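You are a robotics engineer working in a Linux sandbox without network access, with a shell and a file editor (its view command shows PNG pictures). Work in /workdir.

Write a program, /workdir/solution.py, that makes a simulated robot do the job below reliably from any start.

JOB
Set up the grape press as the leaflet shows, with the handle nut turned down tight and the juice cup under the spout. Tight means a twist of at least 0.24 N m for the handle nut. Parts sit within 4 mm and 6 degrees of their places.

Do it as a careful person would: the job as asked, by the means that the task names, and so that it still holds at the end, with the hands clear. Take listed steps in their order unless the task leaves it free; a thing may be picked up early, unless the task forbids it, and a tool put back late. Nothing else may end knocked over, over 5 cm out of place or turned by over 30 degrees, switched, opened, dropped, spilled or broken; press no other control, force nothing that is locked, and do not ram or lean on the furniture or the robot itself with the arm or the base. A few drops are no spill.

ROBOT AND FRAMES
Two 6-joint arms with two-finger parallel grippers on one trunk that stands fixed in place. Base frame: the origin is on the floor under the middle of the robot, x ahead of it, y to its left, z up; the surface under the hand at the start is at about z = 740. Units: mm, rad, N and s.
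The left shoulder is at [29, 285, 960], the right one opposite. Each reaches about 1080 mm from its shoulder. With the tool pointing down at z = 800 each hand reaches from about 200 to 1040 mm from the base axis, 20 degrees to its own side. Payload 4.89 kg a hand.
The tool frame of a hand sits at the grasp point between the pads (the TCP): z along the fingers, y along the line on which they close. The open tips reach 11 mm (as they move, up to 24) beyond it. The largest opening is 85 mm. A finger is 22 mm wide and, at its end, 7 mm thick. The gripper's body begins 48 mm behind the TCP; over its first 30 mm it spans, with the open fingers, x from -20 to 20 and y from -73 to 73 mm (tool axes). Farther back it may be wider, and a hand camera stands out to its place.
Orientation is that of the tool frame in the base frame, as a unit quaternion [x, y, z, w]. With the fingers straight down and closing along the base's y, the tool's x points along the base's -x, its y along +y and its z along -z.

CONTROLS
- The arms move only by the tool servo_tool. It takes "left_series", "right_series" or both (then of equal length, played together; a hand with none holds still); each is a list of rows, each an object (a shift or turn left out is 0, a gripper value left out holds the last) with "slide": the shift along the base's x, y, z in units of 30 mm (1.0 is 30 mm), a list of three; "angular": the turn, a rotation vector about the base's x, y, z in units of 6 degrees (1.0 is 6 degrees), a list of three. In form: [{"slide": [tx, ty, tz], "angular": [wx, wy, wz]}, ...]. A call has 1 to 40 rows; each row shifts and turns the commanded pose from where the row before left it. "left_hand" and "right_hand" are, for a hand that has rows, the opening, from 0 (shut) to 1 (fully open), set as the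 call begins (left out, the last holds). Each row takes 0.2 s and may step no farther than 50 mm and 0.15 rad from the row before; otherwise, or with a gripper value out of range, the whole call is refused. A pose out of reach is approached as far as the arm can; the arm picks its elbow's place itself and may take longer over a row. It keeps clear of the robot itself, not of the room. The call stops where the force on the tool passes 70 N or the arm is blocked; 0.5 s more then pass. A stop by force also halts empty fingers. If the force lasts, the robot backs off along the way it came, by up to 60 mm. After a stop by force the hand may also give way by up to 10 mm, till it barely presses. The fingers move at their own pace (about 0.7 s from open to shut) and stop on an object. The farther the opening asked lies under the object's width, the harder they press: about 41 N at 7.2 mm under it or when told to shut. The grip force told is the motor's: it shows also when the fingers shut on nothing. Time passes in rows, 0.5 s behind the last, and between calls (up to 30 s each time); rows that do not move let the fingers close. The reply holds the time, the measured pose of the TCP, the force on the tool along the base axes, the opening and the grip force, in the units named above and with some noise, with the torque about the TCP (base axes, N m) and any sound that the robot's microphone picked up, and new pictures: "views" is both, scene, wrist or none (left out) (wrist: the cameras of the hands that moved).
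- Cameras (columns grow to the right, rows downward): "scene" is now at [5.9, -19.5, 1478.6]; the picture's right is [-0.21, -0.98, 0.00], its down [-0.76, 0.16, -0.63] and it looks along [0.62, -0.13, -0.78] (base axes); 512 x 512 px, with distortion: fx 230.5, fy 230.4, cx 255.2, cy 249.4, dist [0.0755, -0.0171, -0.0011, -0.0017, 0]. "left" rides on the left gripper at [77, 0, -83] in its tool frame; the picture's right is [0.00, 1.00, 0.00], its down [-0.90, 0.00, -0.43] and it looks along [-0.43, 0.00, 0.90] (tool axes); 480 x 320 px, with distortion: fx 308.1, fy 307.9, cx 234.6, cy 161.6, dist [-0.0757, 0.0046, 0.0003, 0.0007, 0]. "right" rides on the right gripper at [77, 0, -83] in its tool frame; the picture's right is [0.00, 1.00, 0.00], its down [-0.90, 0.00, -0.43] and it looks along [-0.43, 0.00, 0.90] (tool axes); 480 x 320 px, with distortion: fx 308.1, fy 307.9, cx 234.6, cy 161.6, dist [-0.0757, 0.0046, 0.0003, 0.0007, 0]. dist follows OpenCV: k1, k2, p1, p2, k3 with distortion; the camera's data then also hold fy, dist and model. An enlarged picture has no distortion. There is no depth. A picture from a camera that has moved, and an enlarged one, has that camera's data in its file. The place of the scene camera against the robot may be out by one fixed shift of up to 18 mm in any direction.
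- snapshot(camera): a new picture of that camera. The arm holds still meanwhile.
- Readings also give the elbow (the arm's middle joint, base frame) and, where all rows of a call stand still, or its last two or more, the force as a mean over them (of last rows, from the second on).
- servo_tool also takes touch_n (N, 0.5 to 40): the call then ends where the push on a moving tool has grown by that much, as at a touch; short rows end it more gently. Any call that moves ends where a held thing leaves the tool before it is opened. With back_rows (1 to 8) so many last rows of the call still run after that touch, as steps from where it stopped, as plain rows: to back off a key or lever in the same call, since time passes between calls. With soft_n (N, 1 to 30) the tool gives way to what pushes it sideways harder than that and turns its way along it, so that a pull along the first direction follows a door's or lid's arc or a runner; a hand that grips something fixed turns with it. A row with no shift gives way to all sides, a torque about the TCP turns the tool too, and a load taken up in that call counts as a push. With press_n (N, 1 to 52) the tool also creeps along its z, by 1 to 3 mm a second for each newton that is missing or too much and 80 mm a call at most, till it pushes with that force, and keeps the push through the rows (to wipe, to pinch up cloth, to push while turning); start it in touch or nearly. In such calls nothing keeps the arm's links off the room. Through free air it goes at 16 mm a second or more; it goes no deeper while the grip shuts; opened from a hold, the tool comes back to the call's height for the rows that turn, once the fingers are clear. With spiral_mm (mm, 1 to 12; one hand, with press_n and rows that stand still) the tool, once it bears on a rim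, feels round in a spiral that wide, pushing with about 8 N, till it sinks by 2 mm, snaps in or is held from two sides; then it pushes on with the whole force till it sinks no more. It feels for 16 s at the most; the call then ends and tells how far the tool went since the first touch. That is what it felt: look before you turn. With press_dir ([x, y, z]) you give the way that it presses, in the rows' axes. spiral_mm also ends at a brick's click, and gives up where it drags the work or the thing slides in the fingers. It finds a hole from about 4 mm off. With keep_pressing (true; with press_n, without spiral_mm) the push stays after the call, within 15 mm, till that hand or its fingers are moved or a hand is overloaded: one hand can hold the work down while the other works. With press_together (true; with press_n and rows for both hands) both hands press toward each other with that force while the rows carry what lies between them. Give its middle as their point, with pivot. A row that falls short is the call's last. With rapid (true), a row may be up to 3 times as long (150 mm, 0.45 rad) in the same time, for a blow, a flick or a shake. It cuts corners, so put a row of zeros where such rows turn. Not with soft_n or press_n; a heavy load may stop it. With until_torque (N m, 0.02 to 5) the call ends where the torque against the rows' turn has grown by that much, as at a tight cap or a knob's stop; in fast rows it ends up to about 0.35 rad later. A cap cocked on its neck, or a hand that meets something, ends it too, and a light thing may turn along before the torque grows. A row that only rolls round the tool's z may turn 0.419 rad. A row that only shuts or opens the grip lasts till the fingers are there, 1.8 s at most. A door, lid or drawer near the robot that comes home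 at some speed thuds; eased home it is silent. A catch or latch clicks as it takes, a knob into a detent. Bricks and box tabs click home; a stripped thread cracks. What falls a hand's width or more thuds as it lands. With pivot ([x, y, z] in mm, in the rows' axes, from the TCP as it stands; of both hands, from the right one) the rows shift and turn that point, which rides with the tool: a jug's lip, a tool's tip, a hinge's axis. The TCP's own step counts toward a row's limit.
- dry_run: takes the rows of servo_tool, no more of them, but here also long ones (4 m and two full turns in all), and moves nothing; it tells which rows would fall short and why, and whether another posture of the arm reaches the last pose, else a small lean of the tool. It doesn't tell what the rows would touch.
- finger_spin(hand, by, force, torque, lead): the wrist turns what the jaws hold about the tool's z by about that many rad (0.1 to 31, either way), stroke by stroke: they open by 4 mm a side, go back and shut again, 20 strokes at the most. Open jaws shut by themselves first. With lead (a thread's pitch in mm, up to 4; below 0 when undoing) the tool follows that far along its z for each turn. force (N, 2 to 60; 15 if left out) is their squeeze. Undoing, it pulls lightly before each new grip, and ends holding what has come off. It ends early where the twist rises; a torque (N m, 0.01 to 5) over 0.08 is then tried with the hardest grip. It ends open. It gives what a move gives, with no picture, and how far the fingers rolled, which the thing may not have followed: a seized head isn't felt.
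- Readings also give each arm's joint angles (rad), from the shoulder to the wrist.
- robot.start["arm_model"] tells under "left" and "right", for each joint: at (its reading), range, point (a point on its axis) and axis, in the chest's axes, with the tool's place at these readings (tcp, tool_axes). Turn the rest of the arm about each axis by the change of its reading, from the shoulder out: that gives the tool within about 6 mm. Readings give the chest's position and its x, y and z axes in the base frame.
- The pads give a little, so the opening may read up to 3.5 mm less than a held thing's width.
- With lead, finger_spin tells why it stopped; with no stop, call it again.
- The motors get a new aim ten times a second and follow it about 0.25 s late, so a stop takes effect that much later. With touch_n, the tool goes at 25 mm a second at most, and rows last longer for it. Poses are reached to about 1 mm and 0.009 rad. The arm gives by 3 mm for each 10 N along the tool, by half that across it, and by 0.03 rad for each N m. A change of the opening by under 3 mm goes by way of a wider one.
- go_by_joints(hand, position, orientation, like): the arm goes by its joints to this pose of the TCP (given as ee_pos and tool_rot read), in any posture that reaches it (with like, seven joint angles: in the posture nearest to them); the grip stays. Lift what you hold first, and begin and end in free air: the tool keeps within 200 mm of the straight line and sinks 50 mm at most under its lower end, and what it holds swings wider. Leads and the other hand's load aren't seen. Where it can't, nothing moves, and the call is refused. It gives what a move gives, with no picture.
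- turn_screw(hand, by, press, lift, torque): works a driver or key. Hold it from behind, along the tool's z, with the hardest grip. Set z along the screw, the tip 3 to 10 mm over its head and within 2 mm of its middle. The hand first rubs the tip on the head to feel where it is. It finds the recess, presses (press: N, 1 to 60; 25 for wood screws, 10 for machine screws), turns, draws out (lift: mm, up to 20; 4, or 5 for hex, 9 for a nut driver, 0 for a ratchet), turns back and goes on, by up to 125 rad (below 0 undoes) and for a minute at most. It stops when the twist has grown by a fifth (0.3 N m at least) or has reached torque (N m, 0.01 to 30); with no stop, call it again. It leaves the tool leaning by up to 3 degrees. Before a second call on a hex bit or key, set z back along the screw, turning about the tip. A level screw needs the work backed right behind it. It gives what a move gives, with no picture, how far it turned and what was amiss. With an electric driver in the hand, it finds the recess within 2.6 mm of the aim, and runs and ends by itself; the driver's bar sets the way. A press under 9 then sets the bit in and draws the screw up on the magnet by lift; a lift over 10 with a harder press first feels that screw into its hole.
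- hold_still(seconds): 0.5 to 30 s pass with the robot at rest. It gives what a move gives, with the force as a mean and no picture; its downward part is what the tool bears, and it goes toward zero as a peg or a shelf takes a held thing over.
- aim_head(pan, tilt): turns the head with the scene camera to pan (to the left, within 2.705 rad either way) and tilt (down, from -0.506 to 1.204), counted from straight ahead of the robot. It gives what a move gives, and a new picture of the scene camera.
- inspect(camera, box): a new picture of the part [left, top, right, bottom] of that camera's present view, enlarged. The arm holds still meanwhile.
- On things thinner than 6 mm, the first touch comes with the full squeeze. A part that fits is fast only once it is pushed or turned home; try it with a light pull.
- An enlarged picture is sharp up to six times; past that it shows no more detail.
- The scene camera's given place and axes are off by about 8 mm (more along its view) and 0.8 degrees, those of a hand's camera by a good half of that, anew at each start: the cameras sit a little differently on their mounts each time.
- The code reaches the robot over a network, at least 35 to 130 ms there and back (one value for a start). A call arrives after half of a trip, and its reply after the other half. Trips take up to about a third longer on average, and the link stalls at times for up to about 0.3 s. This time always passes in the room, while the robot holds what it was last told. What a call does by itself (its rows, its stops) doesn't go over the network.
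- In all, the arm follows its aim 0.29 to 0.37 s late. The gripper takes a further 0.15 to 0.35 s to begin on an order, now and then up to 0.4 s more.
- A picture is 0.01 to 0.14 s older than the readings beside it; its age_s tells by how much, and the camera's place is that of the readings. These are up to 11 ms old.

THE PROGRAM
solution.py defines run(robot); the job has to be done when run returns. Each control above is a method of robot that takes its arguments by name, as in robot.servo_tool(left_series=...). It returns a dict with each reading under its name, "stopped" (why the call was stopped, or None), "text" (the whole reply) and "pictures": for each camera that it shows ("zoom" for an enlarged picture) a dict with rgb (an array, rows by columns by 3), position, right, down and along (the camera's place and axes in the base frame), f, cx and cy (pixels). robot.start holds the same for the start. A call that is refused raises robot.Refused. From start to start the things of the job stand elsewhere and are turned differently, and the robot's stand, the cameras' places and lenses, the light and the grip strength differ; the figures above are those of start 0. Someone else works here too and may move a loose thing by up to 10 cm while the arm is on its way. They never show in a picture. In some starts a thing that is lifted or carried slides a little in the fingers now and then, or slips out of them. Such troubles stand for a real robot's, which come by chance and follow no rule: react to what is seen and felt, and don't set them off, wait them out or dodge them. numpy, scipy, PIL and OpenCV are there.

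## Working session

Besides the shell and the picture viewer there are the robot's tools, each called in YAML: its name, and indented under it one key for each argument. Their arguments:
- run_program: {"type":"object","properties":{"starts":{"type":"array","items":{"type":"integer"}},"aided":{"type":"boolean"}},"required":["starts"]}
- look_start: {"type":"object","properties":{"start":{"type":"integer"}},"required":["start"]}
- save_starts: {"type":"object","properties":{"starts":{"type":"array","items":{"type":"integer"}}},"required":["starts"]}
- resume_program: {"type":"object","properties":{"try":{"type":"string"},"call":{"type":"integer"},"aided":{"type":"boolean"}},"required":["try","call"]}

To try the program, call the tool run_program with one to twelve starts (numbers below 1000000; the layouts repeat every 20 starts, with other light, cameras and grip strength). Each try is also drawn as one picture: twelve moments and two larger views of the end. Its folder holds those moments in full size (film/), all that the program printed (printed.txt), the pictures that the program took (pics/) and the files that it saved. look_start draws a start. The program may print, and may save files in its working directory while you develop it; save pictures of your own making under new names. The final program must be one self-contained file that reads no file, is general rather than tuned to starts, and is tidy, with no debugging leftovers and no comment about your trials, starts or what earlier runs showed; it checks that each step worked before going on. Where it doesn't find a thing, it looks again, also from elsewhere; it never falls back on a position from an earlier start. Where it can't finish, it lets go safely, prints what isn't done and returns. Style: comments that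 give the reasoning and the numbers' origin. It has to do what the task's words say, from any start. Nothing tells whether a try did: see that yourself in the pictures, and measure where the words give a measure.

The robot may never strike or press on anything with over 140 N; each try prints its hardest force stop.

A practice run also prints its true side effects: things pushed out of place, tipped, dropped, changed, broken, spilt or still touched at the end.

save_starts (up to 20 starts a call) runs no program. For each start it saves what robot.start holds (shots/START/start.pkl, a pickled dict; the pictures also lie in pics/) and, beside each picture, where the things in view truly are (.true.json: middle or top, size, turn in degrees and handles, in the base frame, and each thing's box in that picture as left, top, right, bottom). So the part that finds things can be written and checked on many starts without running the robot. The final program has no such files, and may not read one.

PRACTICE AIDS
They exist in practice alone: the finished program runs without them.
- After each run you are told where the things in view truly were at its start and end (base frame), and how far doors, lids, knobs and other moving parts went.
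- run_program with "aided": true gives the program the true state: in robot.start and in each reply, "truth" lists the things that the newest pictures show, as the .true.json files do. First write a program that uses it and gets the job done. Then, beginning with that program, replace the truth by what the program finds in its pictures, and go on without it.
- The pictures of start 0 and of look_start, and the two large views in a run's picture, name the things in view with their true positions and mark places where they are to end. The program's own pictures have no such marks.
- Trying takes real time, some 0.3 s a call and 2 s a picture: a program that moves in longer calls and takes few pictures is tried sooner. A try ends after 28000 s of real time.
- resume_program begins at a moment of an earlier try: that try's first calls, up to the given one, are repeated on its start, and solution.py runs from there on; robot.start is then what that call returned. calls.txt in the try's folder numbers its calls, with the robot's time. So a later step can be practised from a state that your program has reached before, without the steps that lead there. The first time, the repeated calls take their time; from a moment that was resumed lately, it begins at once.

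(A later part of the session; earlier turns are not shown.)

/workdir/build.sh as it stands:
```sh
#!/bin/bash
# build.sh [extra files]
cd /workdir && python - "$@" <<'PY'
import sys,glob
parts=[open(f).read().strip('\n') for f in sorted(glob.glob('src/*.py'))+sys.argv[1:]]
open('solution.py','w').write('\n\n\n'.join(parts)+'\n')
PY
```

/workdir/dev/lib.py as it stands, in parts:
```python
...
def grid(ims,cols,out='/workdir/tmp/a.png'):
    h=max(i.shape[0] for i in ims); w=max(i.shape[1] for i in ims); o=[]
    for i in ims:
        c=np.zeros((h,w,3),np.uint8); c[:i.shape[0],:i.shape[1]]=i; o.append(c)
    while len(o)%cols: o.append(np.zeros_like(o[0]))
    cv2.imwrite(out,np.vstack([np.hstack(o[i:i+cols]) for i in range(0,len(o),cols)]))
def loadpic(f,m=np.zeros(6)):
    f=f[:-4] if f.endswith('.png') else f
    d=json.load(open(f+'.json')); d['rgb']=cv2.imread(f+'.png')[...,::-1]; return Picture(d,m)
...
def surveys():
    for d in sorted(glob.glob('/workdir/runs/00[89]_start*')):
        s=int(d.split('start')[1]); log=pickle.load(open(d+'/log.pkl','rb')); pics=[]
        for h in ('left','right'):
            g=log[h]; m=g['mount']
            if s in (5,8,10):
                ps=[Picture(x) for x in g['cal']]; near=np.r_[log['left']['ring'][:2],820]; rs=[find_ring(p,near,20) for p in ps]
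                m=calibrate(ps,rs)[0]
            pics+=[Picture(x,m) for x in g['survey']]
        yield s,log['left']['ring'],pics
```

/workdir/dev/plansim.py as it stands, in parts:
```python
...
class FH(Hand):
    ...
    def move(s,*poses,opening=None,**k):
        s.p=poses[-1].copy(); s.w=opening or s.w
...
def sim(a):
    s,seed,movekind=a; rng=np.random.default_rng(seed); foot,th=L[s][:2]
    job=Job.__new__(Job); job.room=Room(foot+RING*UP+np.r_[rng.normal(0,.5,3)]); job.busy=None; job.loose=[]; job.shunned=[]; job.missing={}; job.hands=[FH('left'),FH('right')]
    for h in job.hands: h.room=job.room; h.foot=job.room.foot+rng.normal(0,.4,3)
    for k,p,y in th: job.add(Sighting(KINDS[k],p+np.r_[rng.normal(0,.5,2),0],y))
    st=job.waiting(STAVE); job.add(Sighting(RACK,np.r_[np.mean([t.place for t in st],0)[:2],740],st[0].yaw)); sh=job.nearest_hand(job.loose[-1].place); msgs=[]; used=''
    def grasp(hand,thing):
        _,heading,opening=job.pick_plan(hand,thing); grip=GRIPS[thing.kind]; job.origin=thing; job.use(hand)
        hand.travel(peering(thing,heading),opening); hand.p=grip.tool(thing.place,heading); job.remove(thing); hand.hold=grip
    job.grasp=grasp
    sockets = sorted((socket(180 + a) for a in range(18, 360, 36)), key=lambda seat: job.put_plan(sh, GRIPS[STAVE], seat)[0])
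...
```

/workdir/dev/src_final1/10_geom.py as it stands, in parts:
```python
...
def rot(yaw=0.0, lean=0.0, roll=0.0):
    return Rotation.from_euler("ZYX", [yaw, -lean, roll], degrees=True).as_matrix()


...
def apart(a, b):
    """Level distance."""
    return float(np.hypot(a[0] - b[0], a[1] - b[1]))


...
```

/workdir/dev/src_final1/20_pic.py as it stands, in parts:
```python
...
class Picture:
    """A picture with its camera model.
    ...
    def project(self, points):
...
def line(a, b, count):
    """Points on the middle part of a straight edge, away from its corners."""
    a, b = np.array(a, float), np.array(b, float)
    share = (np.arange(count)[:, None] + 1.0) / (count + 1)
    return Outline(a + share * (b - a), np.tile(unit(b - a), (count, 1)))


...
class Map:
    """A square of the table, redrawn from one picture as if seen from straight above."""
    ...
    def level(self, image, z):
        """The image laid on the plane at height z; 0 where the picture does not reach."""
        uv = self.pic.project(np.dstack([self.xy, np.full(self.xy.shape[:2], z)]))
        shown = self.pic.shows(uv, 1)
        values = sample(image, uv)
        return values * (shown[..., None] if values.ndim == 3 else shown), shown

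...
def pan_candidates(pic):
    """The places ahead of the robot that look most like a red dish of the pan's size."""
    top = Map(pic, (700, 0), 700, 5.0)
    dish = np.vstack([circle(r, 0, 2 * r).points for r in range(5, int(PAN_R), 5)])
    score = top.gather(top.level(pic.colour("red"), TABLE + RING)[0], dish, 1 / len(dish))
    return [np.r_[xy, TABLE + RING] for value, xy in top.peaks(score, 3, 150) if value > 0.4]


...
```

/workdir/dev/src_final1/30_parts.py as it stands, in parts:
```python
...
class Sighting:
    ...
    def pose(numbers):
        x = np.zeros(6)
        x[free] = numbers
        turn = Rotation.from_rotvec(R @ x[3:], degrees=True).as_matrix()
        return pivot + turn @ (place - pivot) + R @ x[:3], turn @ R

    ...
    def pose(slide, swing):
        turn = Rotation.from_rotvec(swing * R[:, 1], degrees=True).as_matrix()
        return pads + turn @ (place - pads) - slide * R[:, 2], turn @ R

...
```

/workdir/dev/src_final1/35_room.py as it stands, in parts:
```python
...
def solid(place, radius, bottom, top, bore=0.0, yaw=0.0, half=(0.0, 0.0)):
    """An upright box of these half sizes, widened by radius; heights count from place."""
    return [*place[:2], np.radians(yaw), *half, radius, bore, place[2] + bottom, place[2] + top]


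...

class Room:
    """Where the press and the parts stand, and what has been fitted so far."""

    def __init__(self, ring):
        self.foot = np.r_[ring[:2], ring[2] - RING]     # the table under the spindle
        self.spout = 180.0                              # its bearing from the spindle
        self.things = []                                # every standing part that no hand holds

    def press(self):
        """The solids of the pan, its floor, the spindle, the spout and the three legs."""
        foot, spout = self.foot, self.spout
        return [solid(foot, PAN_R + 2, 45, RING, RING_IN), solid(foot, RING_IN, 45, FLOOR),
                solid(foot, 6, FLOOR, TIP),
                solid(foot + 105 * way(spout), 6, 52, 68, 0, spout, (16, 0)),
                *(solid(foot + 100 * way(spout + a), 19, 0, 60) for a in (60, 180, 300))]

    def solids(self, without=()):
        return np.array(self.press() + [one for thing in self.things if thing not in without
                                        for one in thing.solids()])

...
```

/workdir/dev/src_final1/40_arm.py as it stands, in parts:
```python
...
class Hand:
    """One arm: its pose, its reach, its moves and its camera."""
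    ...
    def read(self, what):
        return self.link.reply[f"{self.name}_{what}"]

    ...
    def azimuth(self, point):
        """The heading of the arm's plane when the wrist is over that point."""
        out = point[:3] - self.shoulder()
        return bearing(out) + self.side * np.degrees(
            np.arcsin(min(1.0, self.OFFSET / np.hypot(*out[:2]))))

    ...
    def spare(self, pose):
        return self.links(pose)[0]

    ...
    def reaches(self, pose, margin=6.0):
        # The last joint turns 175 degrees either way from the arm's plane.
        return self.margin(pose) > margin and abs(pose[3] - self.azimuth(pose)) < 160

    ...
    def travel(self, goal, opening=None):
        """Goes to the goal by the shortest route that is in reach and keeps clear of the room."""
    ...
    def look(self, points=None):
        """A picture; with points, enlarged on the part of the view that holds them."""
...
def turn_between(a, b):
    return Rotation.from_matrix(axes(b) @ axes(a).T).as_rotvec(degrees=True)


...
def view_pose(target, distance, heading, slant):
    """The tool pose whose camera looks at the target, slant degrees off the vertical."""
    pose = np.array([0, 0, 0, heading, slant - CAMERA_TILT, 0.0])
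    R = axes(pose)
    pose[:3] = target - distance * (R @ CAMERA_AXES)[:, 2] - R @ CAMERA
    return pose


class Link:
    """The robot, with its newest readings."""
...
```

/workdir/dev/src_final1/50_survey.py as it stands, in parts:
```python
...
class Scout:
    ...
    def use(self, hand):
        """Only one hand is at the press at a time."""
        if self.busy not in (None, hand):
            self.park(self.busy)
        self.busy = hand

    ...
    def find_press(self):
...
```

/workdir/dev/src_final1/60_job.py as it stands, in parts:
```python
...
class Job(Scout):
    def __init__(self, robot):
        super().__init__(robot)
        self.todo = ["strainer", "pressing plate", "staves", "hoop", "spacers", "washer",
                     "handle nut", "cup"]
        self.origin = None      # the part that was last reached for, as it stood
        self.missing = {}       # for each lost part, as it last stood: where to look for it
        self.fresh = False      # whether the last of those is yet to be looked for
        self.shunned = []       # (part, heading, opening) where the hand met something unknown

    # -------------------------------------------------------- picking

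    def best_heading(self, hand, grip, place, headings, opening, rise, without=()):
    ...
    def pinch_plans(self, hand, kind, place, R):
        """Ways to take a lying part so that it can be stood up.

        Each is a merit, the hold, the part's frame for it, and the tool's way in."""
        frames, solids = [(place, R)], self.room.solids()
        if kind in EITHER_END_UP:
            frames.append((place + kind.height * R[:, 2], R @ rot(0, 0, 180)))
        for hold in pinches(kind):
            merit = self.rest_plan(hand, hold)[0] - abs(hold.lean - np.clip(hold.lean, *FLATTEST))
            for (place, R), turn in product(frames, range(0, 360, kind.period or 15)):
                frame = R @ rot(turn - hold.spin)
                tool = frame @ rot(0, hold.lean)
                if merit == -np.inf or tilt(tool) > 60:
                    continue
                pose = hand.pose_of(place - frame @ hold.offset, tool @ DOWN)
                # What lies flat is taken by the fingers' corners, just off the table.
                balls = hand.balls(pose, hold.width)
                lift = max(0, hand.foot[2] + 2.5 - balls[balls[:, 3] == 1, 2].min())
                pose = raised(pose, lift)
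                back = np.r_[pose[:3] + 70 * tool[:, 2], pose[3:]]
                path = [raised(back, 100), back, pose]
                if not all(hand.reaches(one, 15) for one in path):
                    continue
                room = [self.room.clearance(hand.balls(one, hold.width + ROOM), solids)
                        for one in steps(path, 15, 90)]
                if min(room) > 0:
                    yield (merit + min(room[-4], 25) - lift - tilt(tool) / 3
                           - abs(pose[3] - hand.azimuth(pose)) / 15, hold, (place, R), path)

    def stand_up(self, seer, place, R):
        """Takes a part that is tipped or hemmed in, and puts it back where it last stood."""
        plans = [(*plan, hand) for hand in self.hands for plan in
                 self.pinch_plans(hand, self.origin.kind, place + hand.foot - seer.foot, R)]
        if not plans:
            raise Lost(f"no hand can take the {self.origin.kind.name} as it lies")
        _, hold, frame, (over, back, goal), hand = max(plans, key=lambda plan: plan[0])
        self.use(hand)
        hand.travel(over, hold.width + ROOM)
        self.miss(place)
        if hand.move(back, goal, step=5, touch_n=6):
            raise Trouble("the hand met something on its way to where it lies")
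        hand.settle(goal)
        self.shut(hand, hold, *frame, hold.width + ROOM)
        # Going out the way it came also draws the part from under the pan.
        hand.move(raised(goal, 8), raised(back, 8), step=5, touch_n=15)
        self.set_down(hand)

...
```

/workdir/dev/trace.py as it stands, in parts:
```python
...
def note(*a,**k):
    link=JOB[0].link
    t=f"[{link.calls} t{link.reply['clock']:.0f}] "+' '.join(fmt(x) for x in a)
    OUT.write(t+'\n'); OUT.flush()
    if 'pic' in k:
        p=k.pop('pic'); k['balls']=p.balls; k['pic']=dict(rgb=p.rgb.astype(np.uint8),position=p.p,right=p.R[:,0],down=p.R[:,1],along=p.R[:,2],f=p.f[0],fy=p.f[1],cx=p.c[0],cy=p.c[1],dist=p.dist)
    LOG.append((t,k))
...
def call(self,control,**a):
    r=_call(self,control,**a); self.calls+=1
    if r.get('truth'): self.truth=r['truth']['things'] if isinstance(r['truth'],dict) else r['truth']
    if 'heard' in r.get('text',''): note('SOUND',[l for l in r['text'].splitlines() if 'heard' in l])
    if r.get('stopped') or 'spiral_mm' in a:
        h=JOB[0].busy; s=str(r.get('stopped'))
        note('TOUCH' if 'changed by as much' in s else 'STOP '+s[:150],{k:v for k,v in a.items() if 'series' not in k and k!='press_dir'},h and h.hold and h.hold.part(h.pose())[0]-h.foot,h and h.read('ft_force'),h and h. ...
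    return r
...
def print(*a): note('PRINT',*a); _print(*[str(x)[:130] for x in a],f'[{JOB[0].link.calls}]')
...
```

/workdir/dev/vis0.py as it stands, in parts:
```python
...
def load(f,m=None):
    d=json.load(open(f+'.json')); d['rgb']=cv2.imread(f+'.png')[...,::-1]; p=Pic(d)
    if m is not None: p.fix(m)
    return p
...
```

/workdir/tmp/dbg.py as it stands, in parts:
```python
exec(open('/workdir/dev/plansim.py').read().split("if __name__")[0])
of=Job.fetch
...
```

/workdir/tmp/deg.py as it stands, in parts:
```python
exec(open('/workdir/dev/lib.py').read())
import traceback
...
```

```bash
cd /workdir && cat > dev/peek.py <<'E'


def run(robot):
    s=robot.start; np.set_printoptions(precision=1,suppress=True,linewidth=200)
    print('stopped',s.get('stopped')); print(s['text'][:900])
    link=Link(robot); h=Hand(link,'left'); print('pose',h.pose(),'az',h.azimuth(h.pose()),'spare',h.spare(h.pose()))
    r=robot.snapshot(camera='left')
    T=r.get('truth'); T=T['things'] if isinstance(T,dict) else T
    print([t for t in T or [] if 'stave' in t['name'] and t['centre'][1]>0])
    robot.snapshot(camera='scene')
E
./build.sh dev/peek.py
```

```text
(no output)
```

resume_program:
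  try: "043_start411"
  call: 300
  aided: true

```text
start 411: the program ran to its end; ended at 690 s after 2 calls; force stops 0; side effects: gp stave8 is still touched; picture: runs/045_start411/film.png
truly, at the start (base frame, mm): strainer disc middle [489.0, 137.0, 752.0], turned 175.0 degrees; pressing plate middle [561.0, -323.0, 771.0], turned 106.0 degrees; oak spacer middle [464.0, 32.0, 755.0], turned 115.0 degrees; oak spacer middle [488.0, -59.0, 755.0], turned 104.0 degrees; thrust washer middle [438.0, -138.0, 744.0], turned 20.0 degrees; oak stave middle [588.0, 197.0, 801.0], turned 178.0 degrees; oak stave middle [628.0, 195.0, 801.0], turned 178.0 degrees; oak stave middle [668.0, 194.0, 801.0], turned 178.0 degrees; oak stave middle [708.0, 192.0, 801.0], turned 178.0 degrees; oak stave middle [748.0, 191.0, 801.0], turned 178.0 degrees; oak stave middle [586.0, 145.0, 801.0], turned 178.0 degrees; oak stave middle [626.0, 144.0, 801.0], turned 178.0 degrees; oak stave middle [666.0, 142.0, 801.0], turned 178.0 degrees; oak stave middle [706.0, 140.0, 801.0], turned 178.0 degrees; oak stave middle [746.0, 139.0, 801.0], turned 178.0 degrees; basket hoop middle [715.0, -317.0, 751.0], turned 85.0 degrees
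truly, at the end (base frame, mm): strainer disc middle [681.0, -90.0, 812.0], turned 164.0 degrees; pressing plate middle [680.0, -90.0, 855.0], turned 126.0 degrees; oak spacer middle [464.0, 32.0, 755.0], turned 115.0 degrees; oak spacer middle [488.0, -59.0, 755.0], turned 104.0 degrees; thrust washer middle [438.0, -138.0, 744.0], turned 20.0 degrees; oak stave middle [736.0, -108.0, 855.0], turned -108.0 degrees; oak stave middle [645.0, -42.0, 855.0], turned -144.0 degrees; oak stave middle [736.0, -72.0, 855.0], turned -72.0 degrees; oak stave middle [680.0, -149.0, 855.0], turned -180.0 degrees; oak stave middle [715.0, -42.0, 855.0], turned 144.0 degrees; oak stave middle [715.0, -138.0, 855.0], turned -144.0 degrees; oak stave middle [624.0, -72.0, 855.0], turned -108.0 degrees; oak stave middle [624.0, -108.0, 855.0], turned 108.0 degrees; oak stave middle [707.0, 136.0, 837.0], turned -5.0 degrees; oak stave middle [680.0, -31.0, 855.0], turned 180.0 degrees; basket hoop middle [715.0, -317.0, 751.0], turned 85.0 degrees
stopped stopped in row 39 (left hand): the arm was blocked (hand on something outside); the commanded pose is now the measured one
clock: 689.6
left_ee_pos: [708.7, 160.0, 850.2]
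left_tool_rot: [-0.568, 0.627, -0.37, -0.385]
left_ft_force: [-0.2, 0.8, -0.2]
left_mean force: [1.18, 0.93, -1.37]
left_ft_torque: [-0.03, 0.04, -0.02]
left_width: 26.0
left_grasp_force: 33.7
left_joint angles: [-0.14, 0.738, 0.0, 1.628, 1.951, 0.489, 1.079]
left_elbow: [343.0, 453.1, 1273.1]
right_ee_pos: [423.4, -523.6, 1096.9]
right_tool_rot: [-0.001, 1.0, 0.003, 0.0]
right_ft_force: [0.6, 0.2, 0.6]
right_mean force: [0.34, -0.18, 0.11]
right_ft_torque: [0.0, 0.02, 0.02]
right_width: 0.0
right_grasp_force: 27.7
right_joint angles: [-0.641, -0.328, 0.0, 1.958, 1.627, 1.567, -0.644]
right_elbow: [-48.9, -333.2, 1360.6]
left joints allow a turn about the tool's z of: [4.014, -1.92]
the left wrist leant on something, up to 57 N
chest position: [-0.3, -0.4, 960.2]
chest axes: [[1.0, 0.0, 0.0004], [0.0, 1.0, 0.0005], [-0.0004, -0.0005, 1.0]]

pose [708.7 160.  850.2  82.1 -64.5  -3.5] az -11.370836808511713 spare 255.5960047550077
[{'name': 'oak stave', 'centre': [707.0, 136.0, 838.0], 'size': [26.0, 10.0, 110.0], 'yaw': -5.0, 'tilt': 177, 'foot_top_z': [782.0, 893.0]}]
```

```bash
cd /workdir && ls runs/045_start411/pics runs/045_start411/film; python - <<'E'
import cv2,glob,numpy as np,json
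f=sorted(glob.glob('/workdir/runs/045_start411/pics/*scene.png'))[-1]
a=cv2.resize(cv2.imread(f)[20:280,0:390],None,fx=2,fy=2,interpolation=cv2.INTER_CUBIC)
b=cv2.resize(cv2.imread('/workdir/runs/043_start411/pics/004_scene.png')[20:280,0:390],None,fx=2,fy=2,interpolation=cv2.INTER_CUBIC)
cv2.imwrite('/workdir/tmp/a.png',np.hstack([a,b]))
# all distractors seen in truth files
import collections
D=collections.defaultdict(list)
for s in sorted(glob.glob('/workdir/shots/*')):
    for t in glob.glob(s+'/pics/*.true.json')+glob.glob(s+'/*.true.json'):
        T=json.load(open(t)); T=T['things'] if isinstance(T,dict) else T
        for o in T: D[o['name']].append((s.split('/')[-1],o.get('centre'),o.get('size')))
for k,v in D.items(): print(k,len(v),v[0])
E
```

```text
runs/045_start411/film:
00_0s.png
01_27s.png
02_56s.png
03_101s.png
04_137s.png
05_181s.png
06_230s.png
07_287s.png
08_364s.png
09_452s.png
10_574s.png
11_690s.png

runs/045_start411/pics:
344_left.json
344_left.png
345_scene.json
345_scene.png
strainer disc 120 ('0', [539.0, 150.0, 752.0], [94.0, 94.0, 24.0])
pressing plate 120 ('0', [605.0, -351.0, 771.0], [94.0, 94.0, 62.0])
oak spacer 240 ('0', [515.0, 2.0, 755.0], [48.0, 48.0, 30.0])
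thrust washer 120 ('0', [571.0, -145.0, 744.0], [36.0, 36.0, 8.0])
oak stave 1197 ('0', [670.0, 207.0, 801.0], [26.0, 10.0, 110.0])
basket hoop 120 ('0', [758.0, -279.0, 751.0], [144.0, 144.0, 23.0])
juice cup 3 ('308', [724.0, -166.0, 761.0], [52.0, 51.0, 42.0])
```

View /workdir/tmp/a.png

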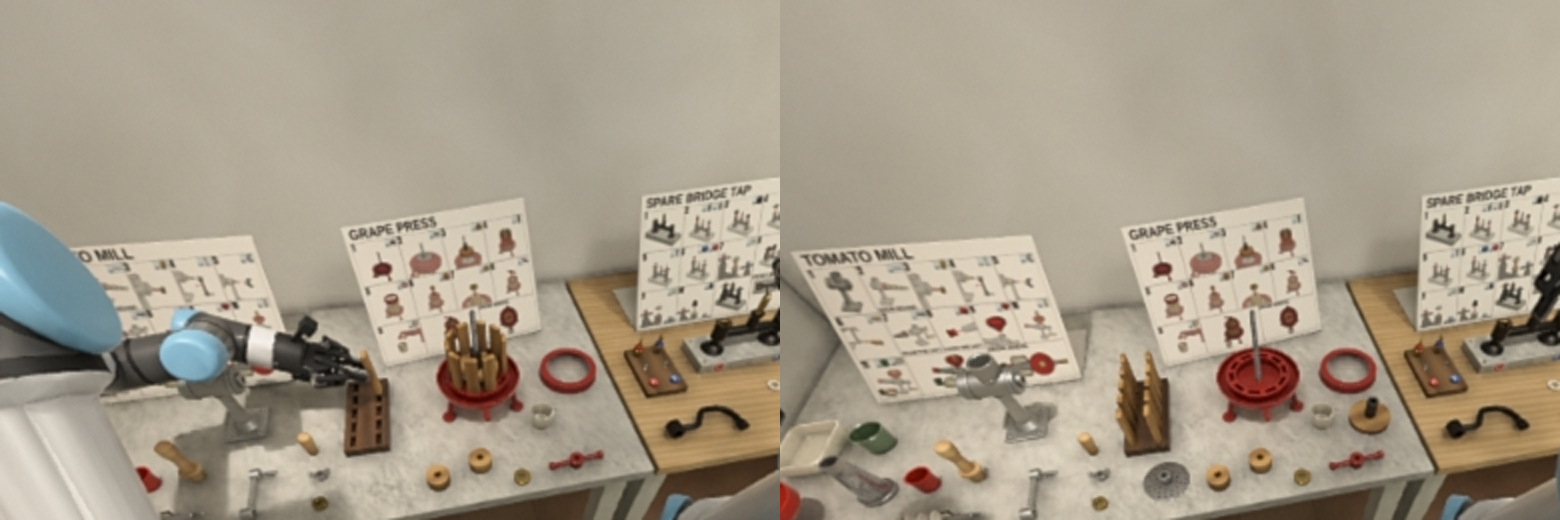

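```bash
cd /workdir && cat > tmp/nb.py <<'E'
exec(open('/workdir/dev/lib.py').read())
ims=[]
for d in sorted(glob.glob('runs/04[23]_start4*')):
    pic=loadpic(d+'/pics/004_scene.png'); c=pan_candidates(pic)[0]
    top=Map(pic,(c[0],c[1]+50),800,3.2); im=top.level(pic.rgb,740.)[0][::-1,::-1,::-1]
    im=np.ascontiguousarray(im[130:360]).astype(np.uint8)
    for y in (-400,0,400): u=int((850-y)/3.2); cv2.line(im,(u,0),(u,230),(0,255,0),1)
    cv2.putText(im,d[-3:],(2,12),0,0.5,(255,0,255)); ims.append(im)
grid(ims[:18],3)
E
python tmp/nb.py
```

```text
(no output)
```

View /workdir/tmp/a.png

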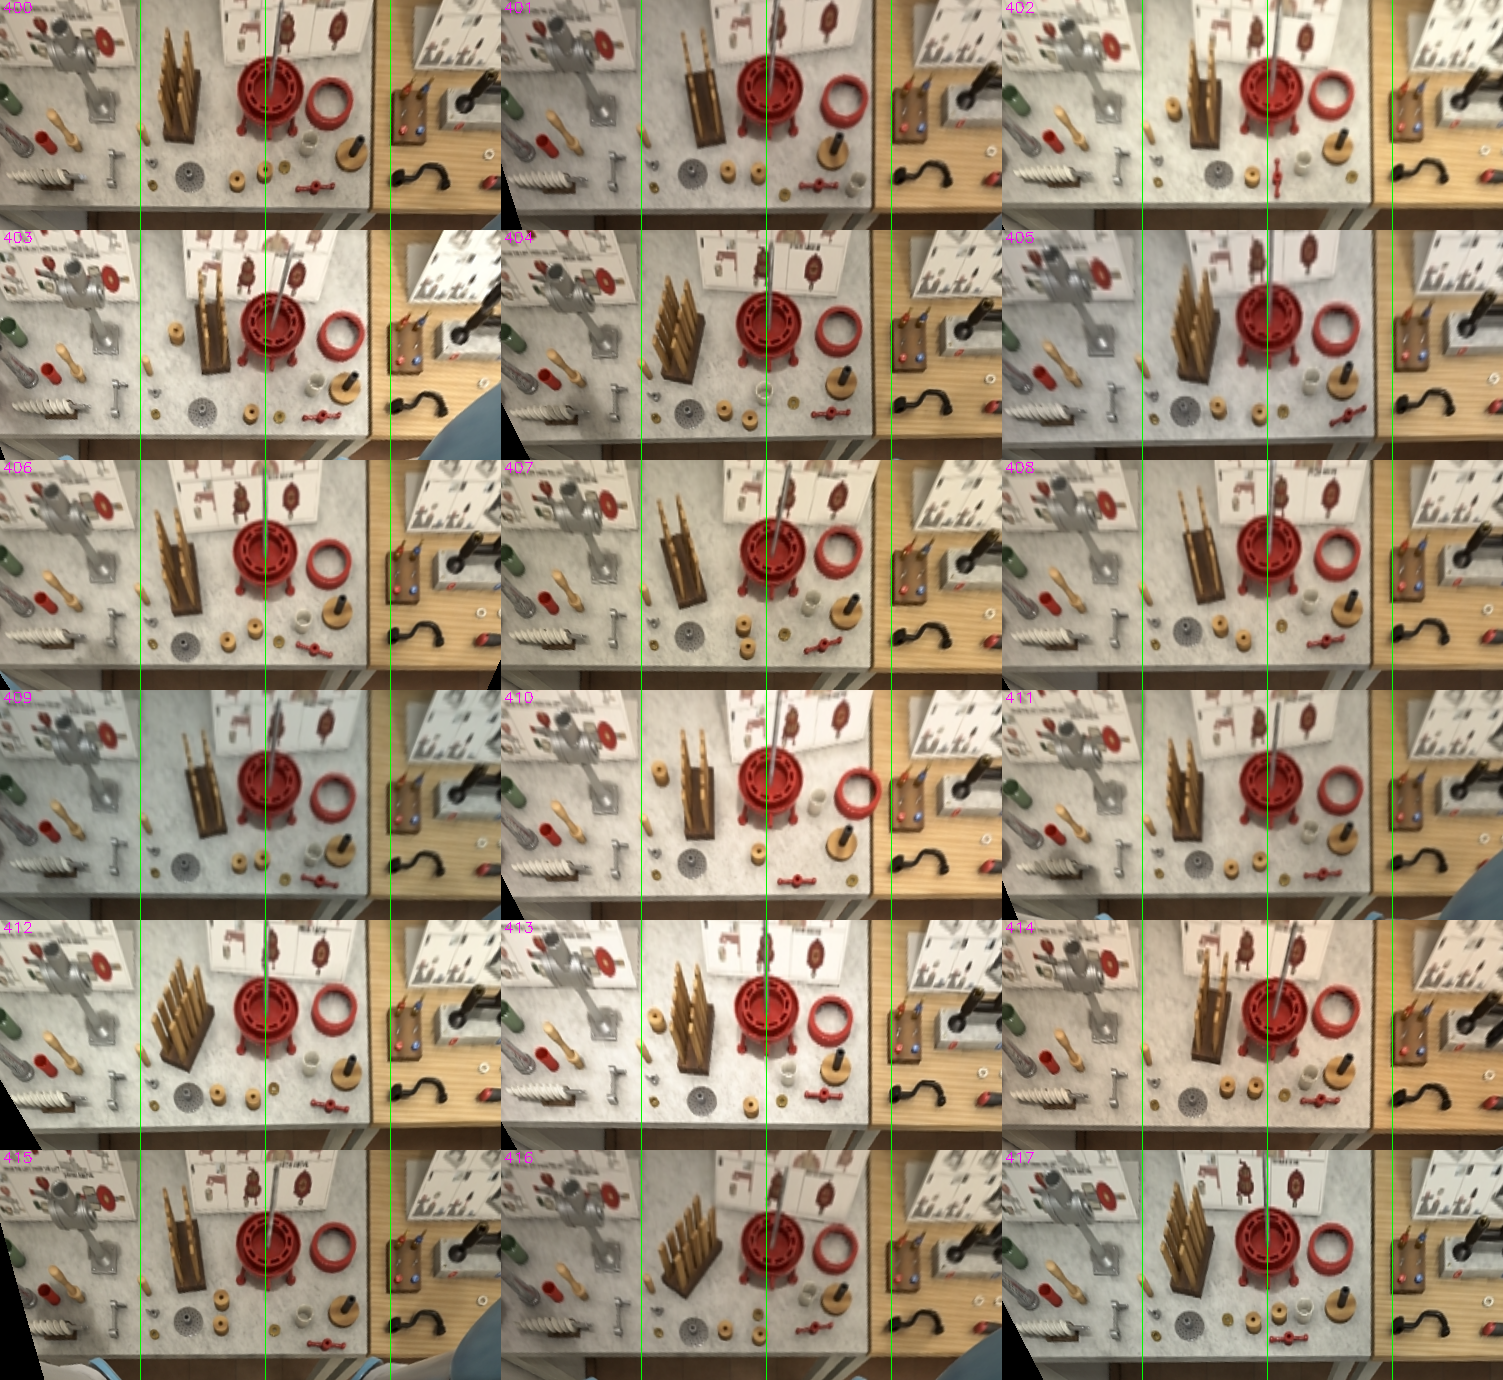

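```bash
cd /workdir && cat > dev/sides.py <<'E'


def work(job):
    job.find_press(); F=job.room.foot
    for hand,tg in zip(job.hands,((-30,520,80),(-30,-620,80))):
        for hd,slant in ((0,5),(0,45),(hand.side*75,55),(hand.side*40,45),(-hand.side*30,35)):
            try:
                job.use(hand); hand.travel(view_pose(F+tg,560,hd,slant),85); note('side',hand.name,hd,slant,pic=hand.look(),foot=hand.foot)
            except Trouble as e: print(e)
Job.work=work
E
./build.sh dev/trace.py dev/sides.py
```

```text
(no output)
```

run_program:
  starts: [15]
  aided: true

```text
start 15: the program ran to its end; ended at 91 s after 54 calls; force stops 0; side effects: none; picture: runs/046_start15/film.png
truly, at the start (base frame, mm): strainer disc middle [453.0, 158.0, 752.0], turned 91.0 degrees; pressing plate middle [477.0, -335.0, 771.0], turned 104.0 degrees; oak spacer middle [430.0, 53.0, 755.0], turned 103.0 degrees; oak spacer middle [510.0, 50.0, 755.0], turned 100.0 degrees; thrust washer middle [423.0, -116.0, 744.0], turned -75.0 degrees; oak stave middle [568.0, 173.0, 801.0], turned -173.0 degrees; oak stave middle [607.0, 178.0, 801.0], turned -173.0 degrees; oak stave middle [647.0, 183.0, 801.0], turned -173.0 degrees; oak stave middle [687.0, 188.0, 801.0], turned -173.0 degrees; oak stave middle [726.0, 193.0, 801.0], turned -173.0 degrees; oak stave middle [574.0, 121.0, 801.0], turned -173.0 degrees; oak stave middle [614.0, 126.0, 801.0], turned -173.0 degrees; oak stave middle [654.0, 131.0, 801.0], turned -173.0 degrees; oak stave middle [693.0, 136.0, 801.0], turned -173.0 degrees; oak stave middle [733.0, 141.0, 801.0], turned -173.0 degrees; basket hoop middle [679.0, -301.0, 751.0], turned 74.0 degrees
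truly, at the end (base frame, mm): strainer disc middle [453.0, 158.0, 752.0], turned 91.0 degrees; pressing plate middle [477.0, -335.0, 771.0], turned 104.0 degrees; oak spacer middle [430.0, 53.0, 755.0], turned 103.0 degrees; oak spacer middle [510.0, 50.0, 755.0], turned 100.0 degrees; thrust washer middle [423.0, -116.0, 744.0], turned -75.0 degrees; oak stave middle [568.0, 173.0, 801.0], turned -173.0 degrees; oak stave middle [607.0, 178.0, 801.0], turned -173.0 degrees; oak stave middle [647.0, 183.0, 801.0], turned -173.0 degrees; oak stave middle [687.0, 188.0, 801.0], turned -173.0 degrees; oak stave middle [726.0, 193.0, 801.0], turned -173.0 degrees; oak stave middle [574.0, 121.0, 801.0], turned -173.0 degrees; oak stave middle [614.0, 126.0, 801.0], turned -173.0 degrees; oak stave middle [654.0, 131.0, 801.0], turned -173.0 degrees; oak stave middle [693.0, 136.0, 801.0], turned -173.0 degrees; oak stave middle [733.0, 141.0, 801.0], turned -173.0 degrees; basket hoop middle [679.0, -301.0, 751.0], turned 74.0 degrees
The press is set up. [53]
```

```bash
cd /workdir && cat > dev/sideshow.py <<'E'
exec(open('/workdir/dev/lib.py').read())
log=[k for t,k in pickle.load(open(sorted(glob.glob('/workdir/runs/046_start15'))[-1]+'/log.pkl','rb')) if '] side' in t]
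BOX=eval(sys.argv[1]) if len(sys.argv)>1 else []
ims=[]
for i,k in enumerate(log):
    p=Picture(k['pic']); s=1.1; im=cv2.resize(np.ascontiguousarray(p.rgb[...,::-1]).astype(np.uint8),None,fx=s,fy=s,interpolation=cv2.INTER_CUBIC)
    for x0,x1,y0,y1,h in BOX:
        C=np.array([[x,y,z] for x in (x0,x1) for y in (y0,y1) for z in (0,h)])+k['foot']
        for a,b in [(a,b) for a in range(8) for b in range(a) if bin(a^b).count('1')==1]:
            P=np.linspace(C[a],C[b],60); P=P[(P-p.p)@p.R[:,2]>30]
            for u,v in (p.project(P)+.5)*s-.5:
                if 0<=u<im.shape[1]-1 and 0<=v<im.shape[0]-1: im[int(round(v)),int(round(u))]=(0,255,0) if a&b&1 else (255,0,255)
    im=im[::-1,::-1].copy(); cv2.putText(im,str(i),(2,14),0,0.5,(0,255,255)); ims.append(im)
grid(ims,3)
E
ls -d runs/046*; python dev/sideshow.py '[(-90,-10,440,580,205),(-120,-90,365,395,60),(-80,20,-800,-550,200)]'
```

```text
runs/046_start15
```

View /workdir/tmp/a.png

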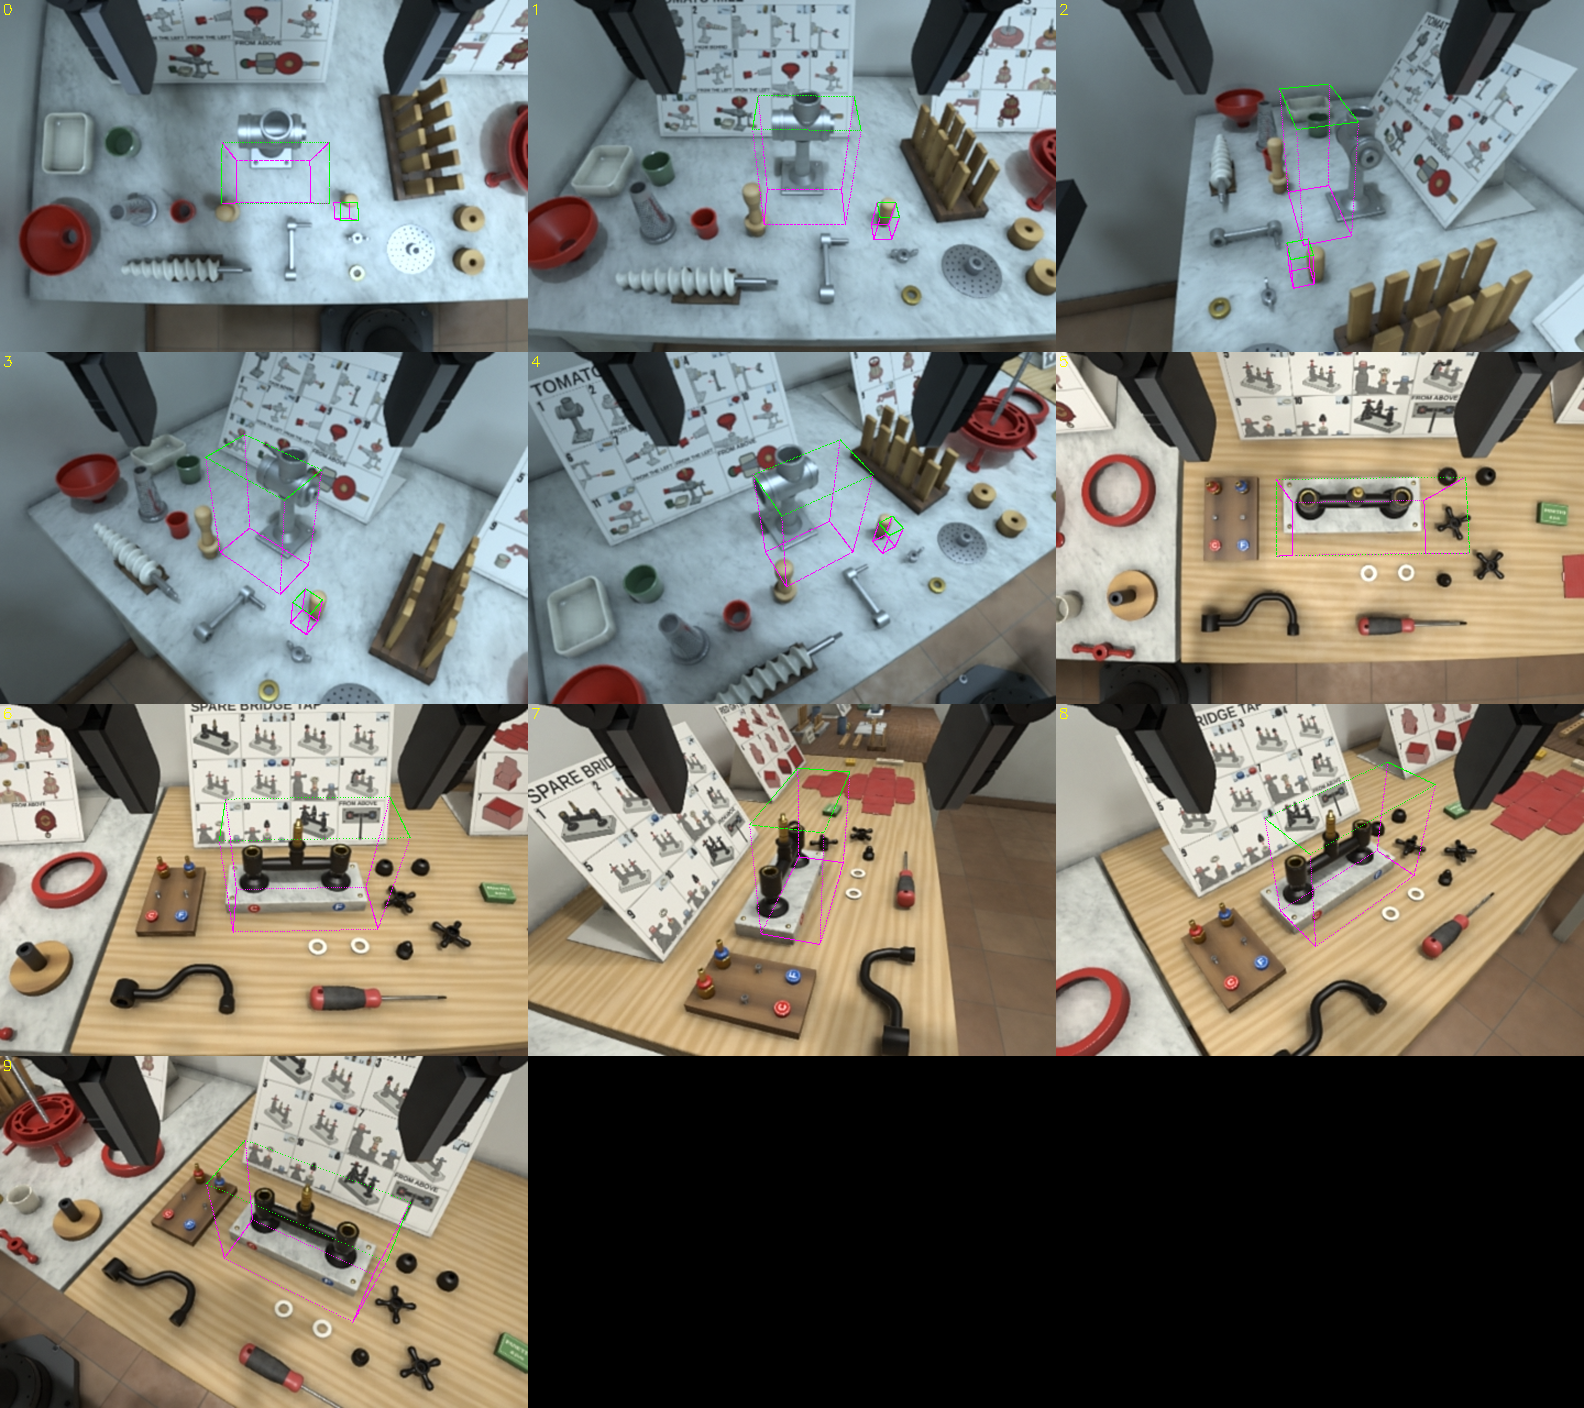

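```bash
cd /workdir && cat > tmp/tri.py <<'E'
exec(open('/workdir/dev/lib.py').read())
log=[k for t,k in pickle.load(open('/workdir/runs/046_start15/log.pkl','rb')) if '] side' in t]
P=[Picture(k['pic']) for k in log]
def tri(name,*obs):
    foot=log[obs[0][0]]['foot']
    f=lambda x: np.concatenate([P[i].project(x+foot)-((np.array([527-u,351-v])+.5)/1.1-.5) for i,u,v in obs])
    r=least_squares(f,np.array([0,500. if obs[0][0]<5 else -500.,50])); print(name,r.x.round(),np.abs(r.fun).max().round(1))
tri('hopper',(0,283,126),(1,279,101),(3,293,103),(4,269,105))
tri('barrel near',(0,305,130),(2,316,156),(3,314,135))
tri('barrel far',(0,238,128),(1,244,122),(4,237,145))
tri('peg',(0,349,199),(1,358,205),(2,263,249),(3,319,244))
tri('wingnut',(0,358,238),(1,376,254),(2,213,296),(3,297,299))
tri('mill leaflet foot',(0,326,82),(2,420,227),(3,367,172),(4,290,129))
tri('tap top',(5,301,140),(6,298,116),(7,255,111),(8,275,108))
tri('tap col',(5,253,147),(6,253,146),(7,242,168))
tri('cartridge',(5,156,132),(6,161,154),(7,176,271))
tri('tap leaflet foot',(5,185,85),(6,191,142),(7,134,257),(8,137,191))
tri('swan',(5,154,270),(6,124,289),(8,262,345))
for i,u,v,y in((2,516,78,400),(7,2,76,-460)):
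    f=lambda x: P[i].project(np.r_[x[0],y,x[1]]+log[i]['foot'])-((np.array([527-u,351-v])+.5)/1.1-.5)
    print('leaflet top',least_squares(f,[200,200.]).x.round())
E
python tmp/tri.py; grep -n "clearance(\|\.solids(\|def press\|self.press()" src/*.py | cut -c1-150
```

```text
hopper [ 13. 502. 184.] 2.9
barrel near [ 23. 464. 137.] 2.6
barrel far [ 20. 563. 127.] 4.7
peg [-82. 377.  50.] 2.7
wingnut [-155.  354.   11.] 1.6
mill leaflet foot [160. 398.  -9.] 18.7
tap top [   7. -660.  166.] 0.6
tap col [  10. -587.  103.] 1.4
cartridge [  45. -412.   53.] 2.6
tap leaflet foot [ 145. -448.    8.] 2.7
swan [-216. -428.   60.] 12.8
leaflet top [278. 255.]
leaflet top [261. 278.]
src/35_room.py:48:    def press(self):
src/35_room.py:57:        return np.array(self.press() + [one for thing in self.things if thing not in without
src/35_room.py:58:                                        for one in thing.solids()])
src/35_room.py:60:    def clearance(self, balls, solids):
src/35_room.py:71:        alike = [one for thing in self.things for one in thing.solids()
src/35_room.py:75:        patch[patch] = gaps(rays, alike + self.press() * (kind.colour == "red")).min(0) > 4
src/40_arm.py:125:        solids, hull = room.solids(), hold.kind.hull() if hold else None
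src/40_arm.py:136:            return min(room.clearance(balls, solids), lowest - headroom)
src/50_survey.py:177:        others = [one for thing in self.room.things if thing.kind is kind for one in thing.solids()]
src/60_job.py:65:        pose, solids = hold.tool(np.zeros(3), 0), Sighting(kind, np.zeros(3), spin).solids()
src/60_job.py:96:        solids, best = self.room.solids(without), (-np.inf, None)
src/60_job.py:103:            if self.room.clearance(balls, solids) < -0.5:
src/60_job.py:108:            merit = (min(self.room.clearance(body, solids), 25) - abs(heading - middle) / 15
src/60_job.py:243:        frames, solids = [(place, R)], self.room.solids()
src/60_job.py:262:                room = [self.room.clearance(hand.balls(one, hold.width + ROOM), solids)
```

```bash
cd /workdir && python - <<'E'
def rep(p,old,new):
    s=open(p).read(); assert s.count(old)==1,old; open(p,'w').write(s.replace(old,new))
rep('src/35_room.py','''class Room:
''','''# Other kits lie on both sides of the press, and a leaning hand's wrist swings far out over them.
# These boxes hold them with 10 mm to spare: (ahead of the spindle, left of it, height).
NEIGHBOURS = [((-240, -60), (340, 1000), 65), ((-140, 250), (555, 1000), 125),
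              ((-25, 250), (450, 1000), 195), ((120, 250), (390, 1000), 125),
              ((-240, 250), (-1000, -385), 65), ((-35, 250), (-1000, -555), 175),
              ((130, 250), (-1000, -435), 125)]


class Room:
''')
rep('src/35_room.py','''        return np.array(self.press() + [one for thing in self.things if thing not in without
                                        for one in thing.solids()])
''','''        """The solids of the press, of its parts and of its neighbours."""
        ahead = self.spout + 180
        parts = [one for thing in self.things if thing not in without for one in thing.solids()]
        kits = [solid(self.foot + rot(ahead) @ (np.mean(x), np.mean(y), 0), 0, 0, top, 0, ahead,
                      (np.ptp(x) / 2, np.ptp(y) / 2)) for x, y, top in NEIGHBOURS]
        return np.array(self.press() + parts + kits)
''')
rep('src/60_job.py','''met something unknown

''','''met something unknown
        self.barred = []        # the tool poses of pinches in which it did

''')
rep('src/60_job.py','''                if not all(hand.reaches(one, 15) for one in path):
                    continue
''','''                if not all(hand.reaches(one, 15) for one in path) or any(
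                        apart(pose, bad) < 30 and np.linalg.norm(turn_between(pose, bad)) < 25
                        for bad in self.barred):
                    continue
''')
rep('src/60_job.py','''        if hand.move(back, goal, step=5, touch_n=6):
''','''        if hand.move(back, goal, step=5, touch_n=6):
            self.barred.append(goal)
''')
rep('dev/plansim.py','job.shunned=[];','job.shunned=[]; job.barred=[];')
rep('dev/trace.py','''    if r.get('stopped') or''','''    if 'leant' in r.get('text',''): print('LEANT',[l for l in r['text'].splitlines() if 'leant' in l],JOB[0].busy.pose().round())
    if r.get('stopped') or''')
E
python dev/sideshow.py '[(*x,*y,h) for x,y,h in NEIGHBOURS]'; export OMP_NUM_THREADS=1; time python dev/plansim.py 1 0 v
```

```text
0 | llrrrrllllllrrrrrr
1 | rrrrrlrrrrllrrrrrr
2 | llrrrlrrllllrrlrrr
3 | lllrrrrrrrrrrrrrrr
4 | rrrrrrrrrrrlrrrrrr
5 | rrrrllllllllrrrrrr
6 | llrrrlllllllllllll
7 | rrrrrlrrrrllrrrrrr
8 | llrrlrrrllllrrrrrr
10 | llrrrlrrrrrlrrlrrr
11 | rrrrrrrrrrrrrrrrrr
12 | rrrlllllllllrrrrrr
13 | llrrrlllllllrrllll
14 | llllrrrrrrrrrrrrrr
15 | rrrrrrrrrrrlrrrrrr
16 | rrrrrrrrrrrrrrrrrr
17 | llrlllllllllrrrrrr
18 | llrrrrrrrrrrrrrrrr
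19 | llrrlrrrllllrrrrrr
real	0m53.782s
user	1m42.992s
sys	0m0.078s
```

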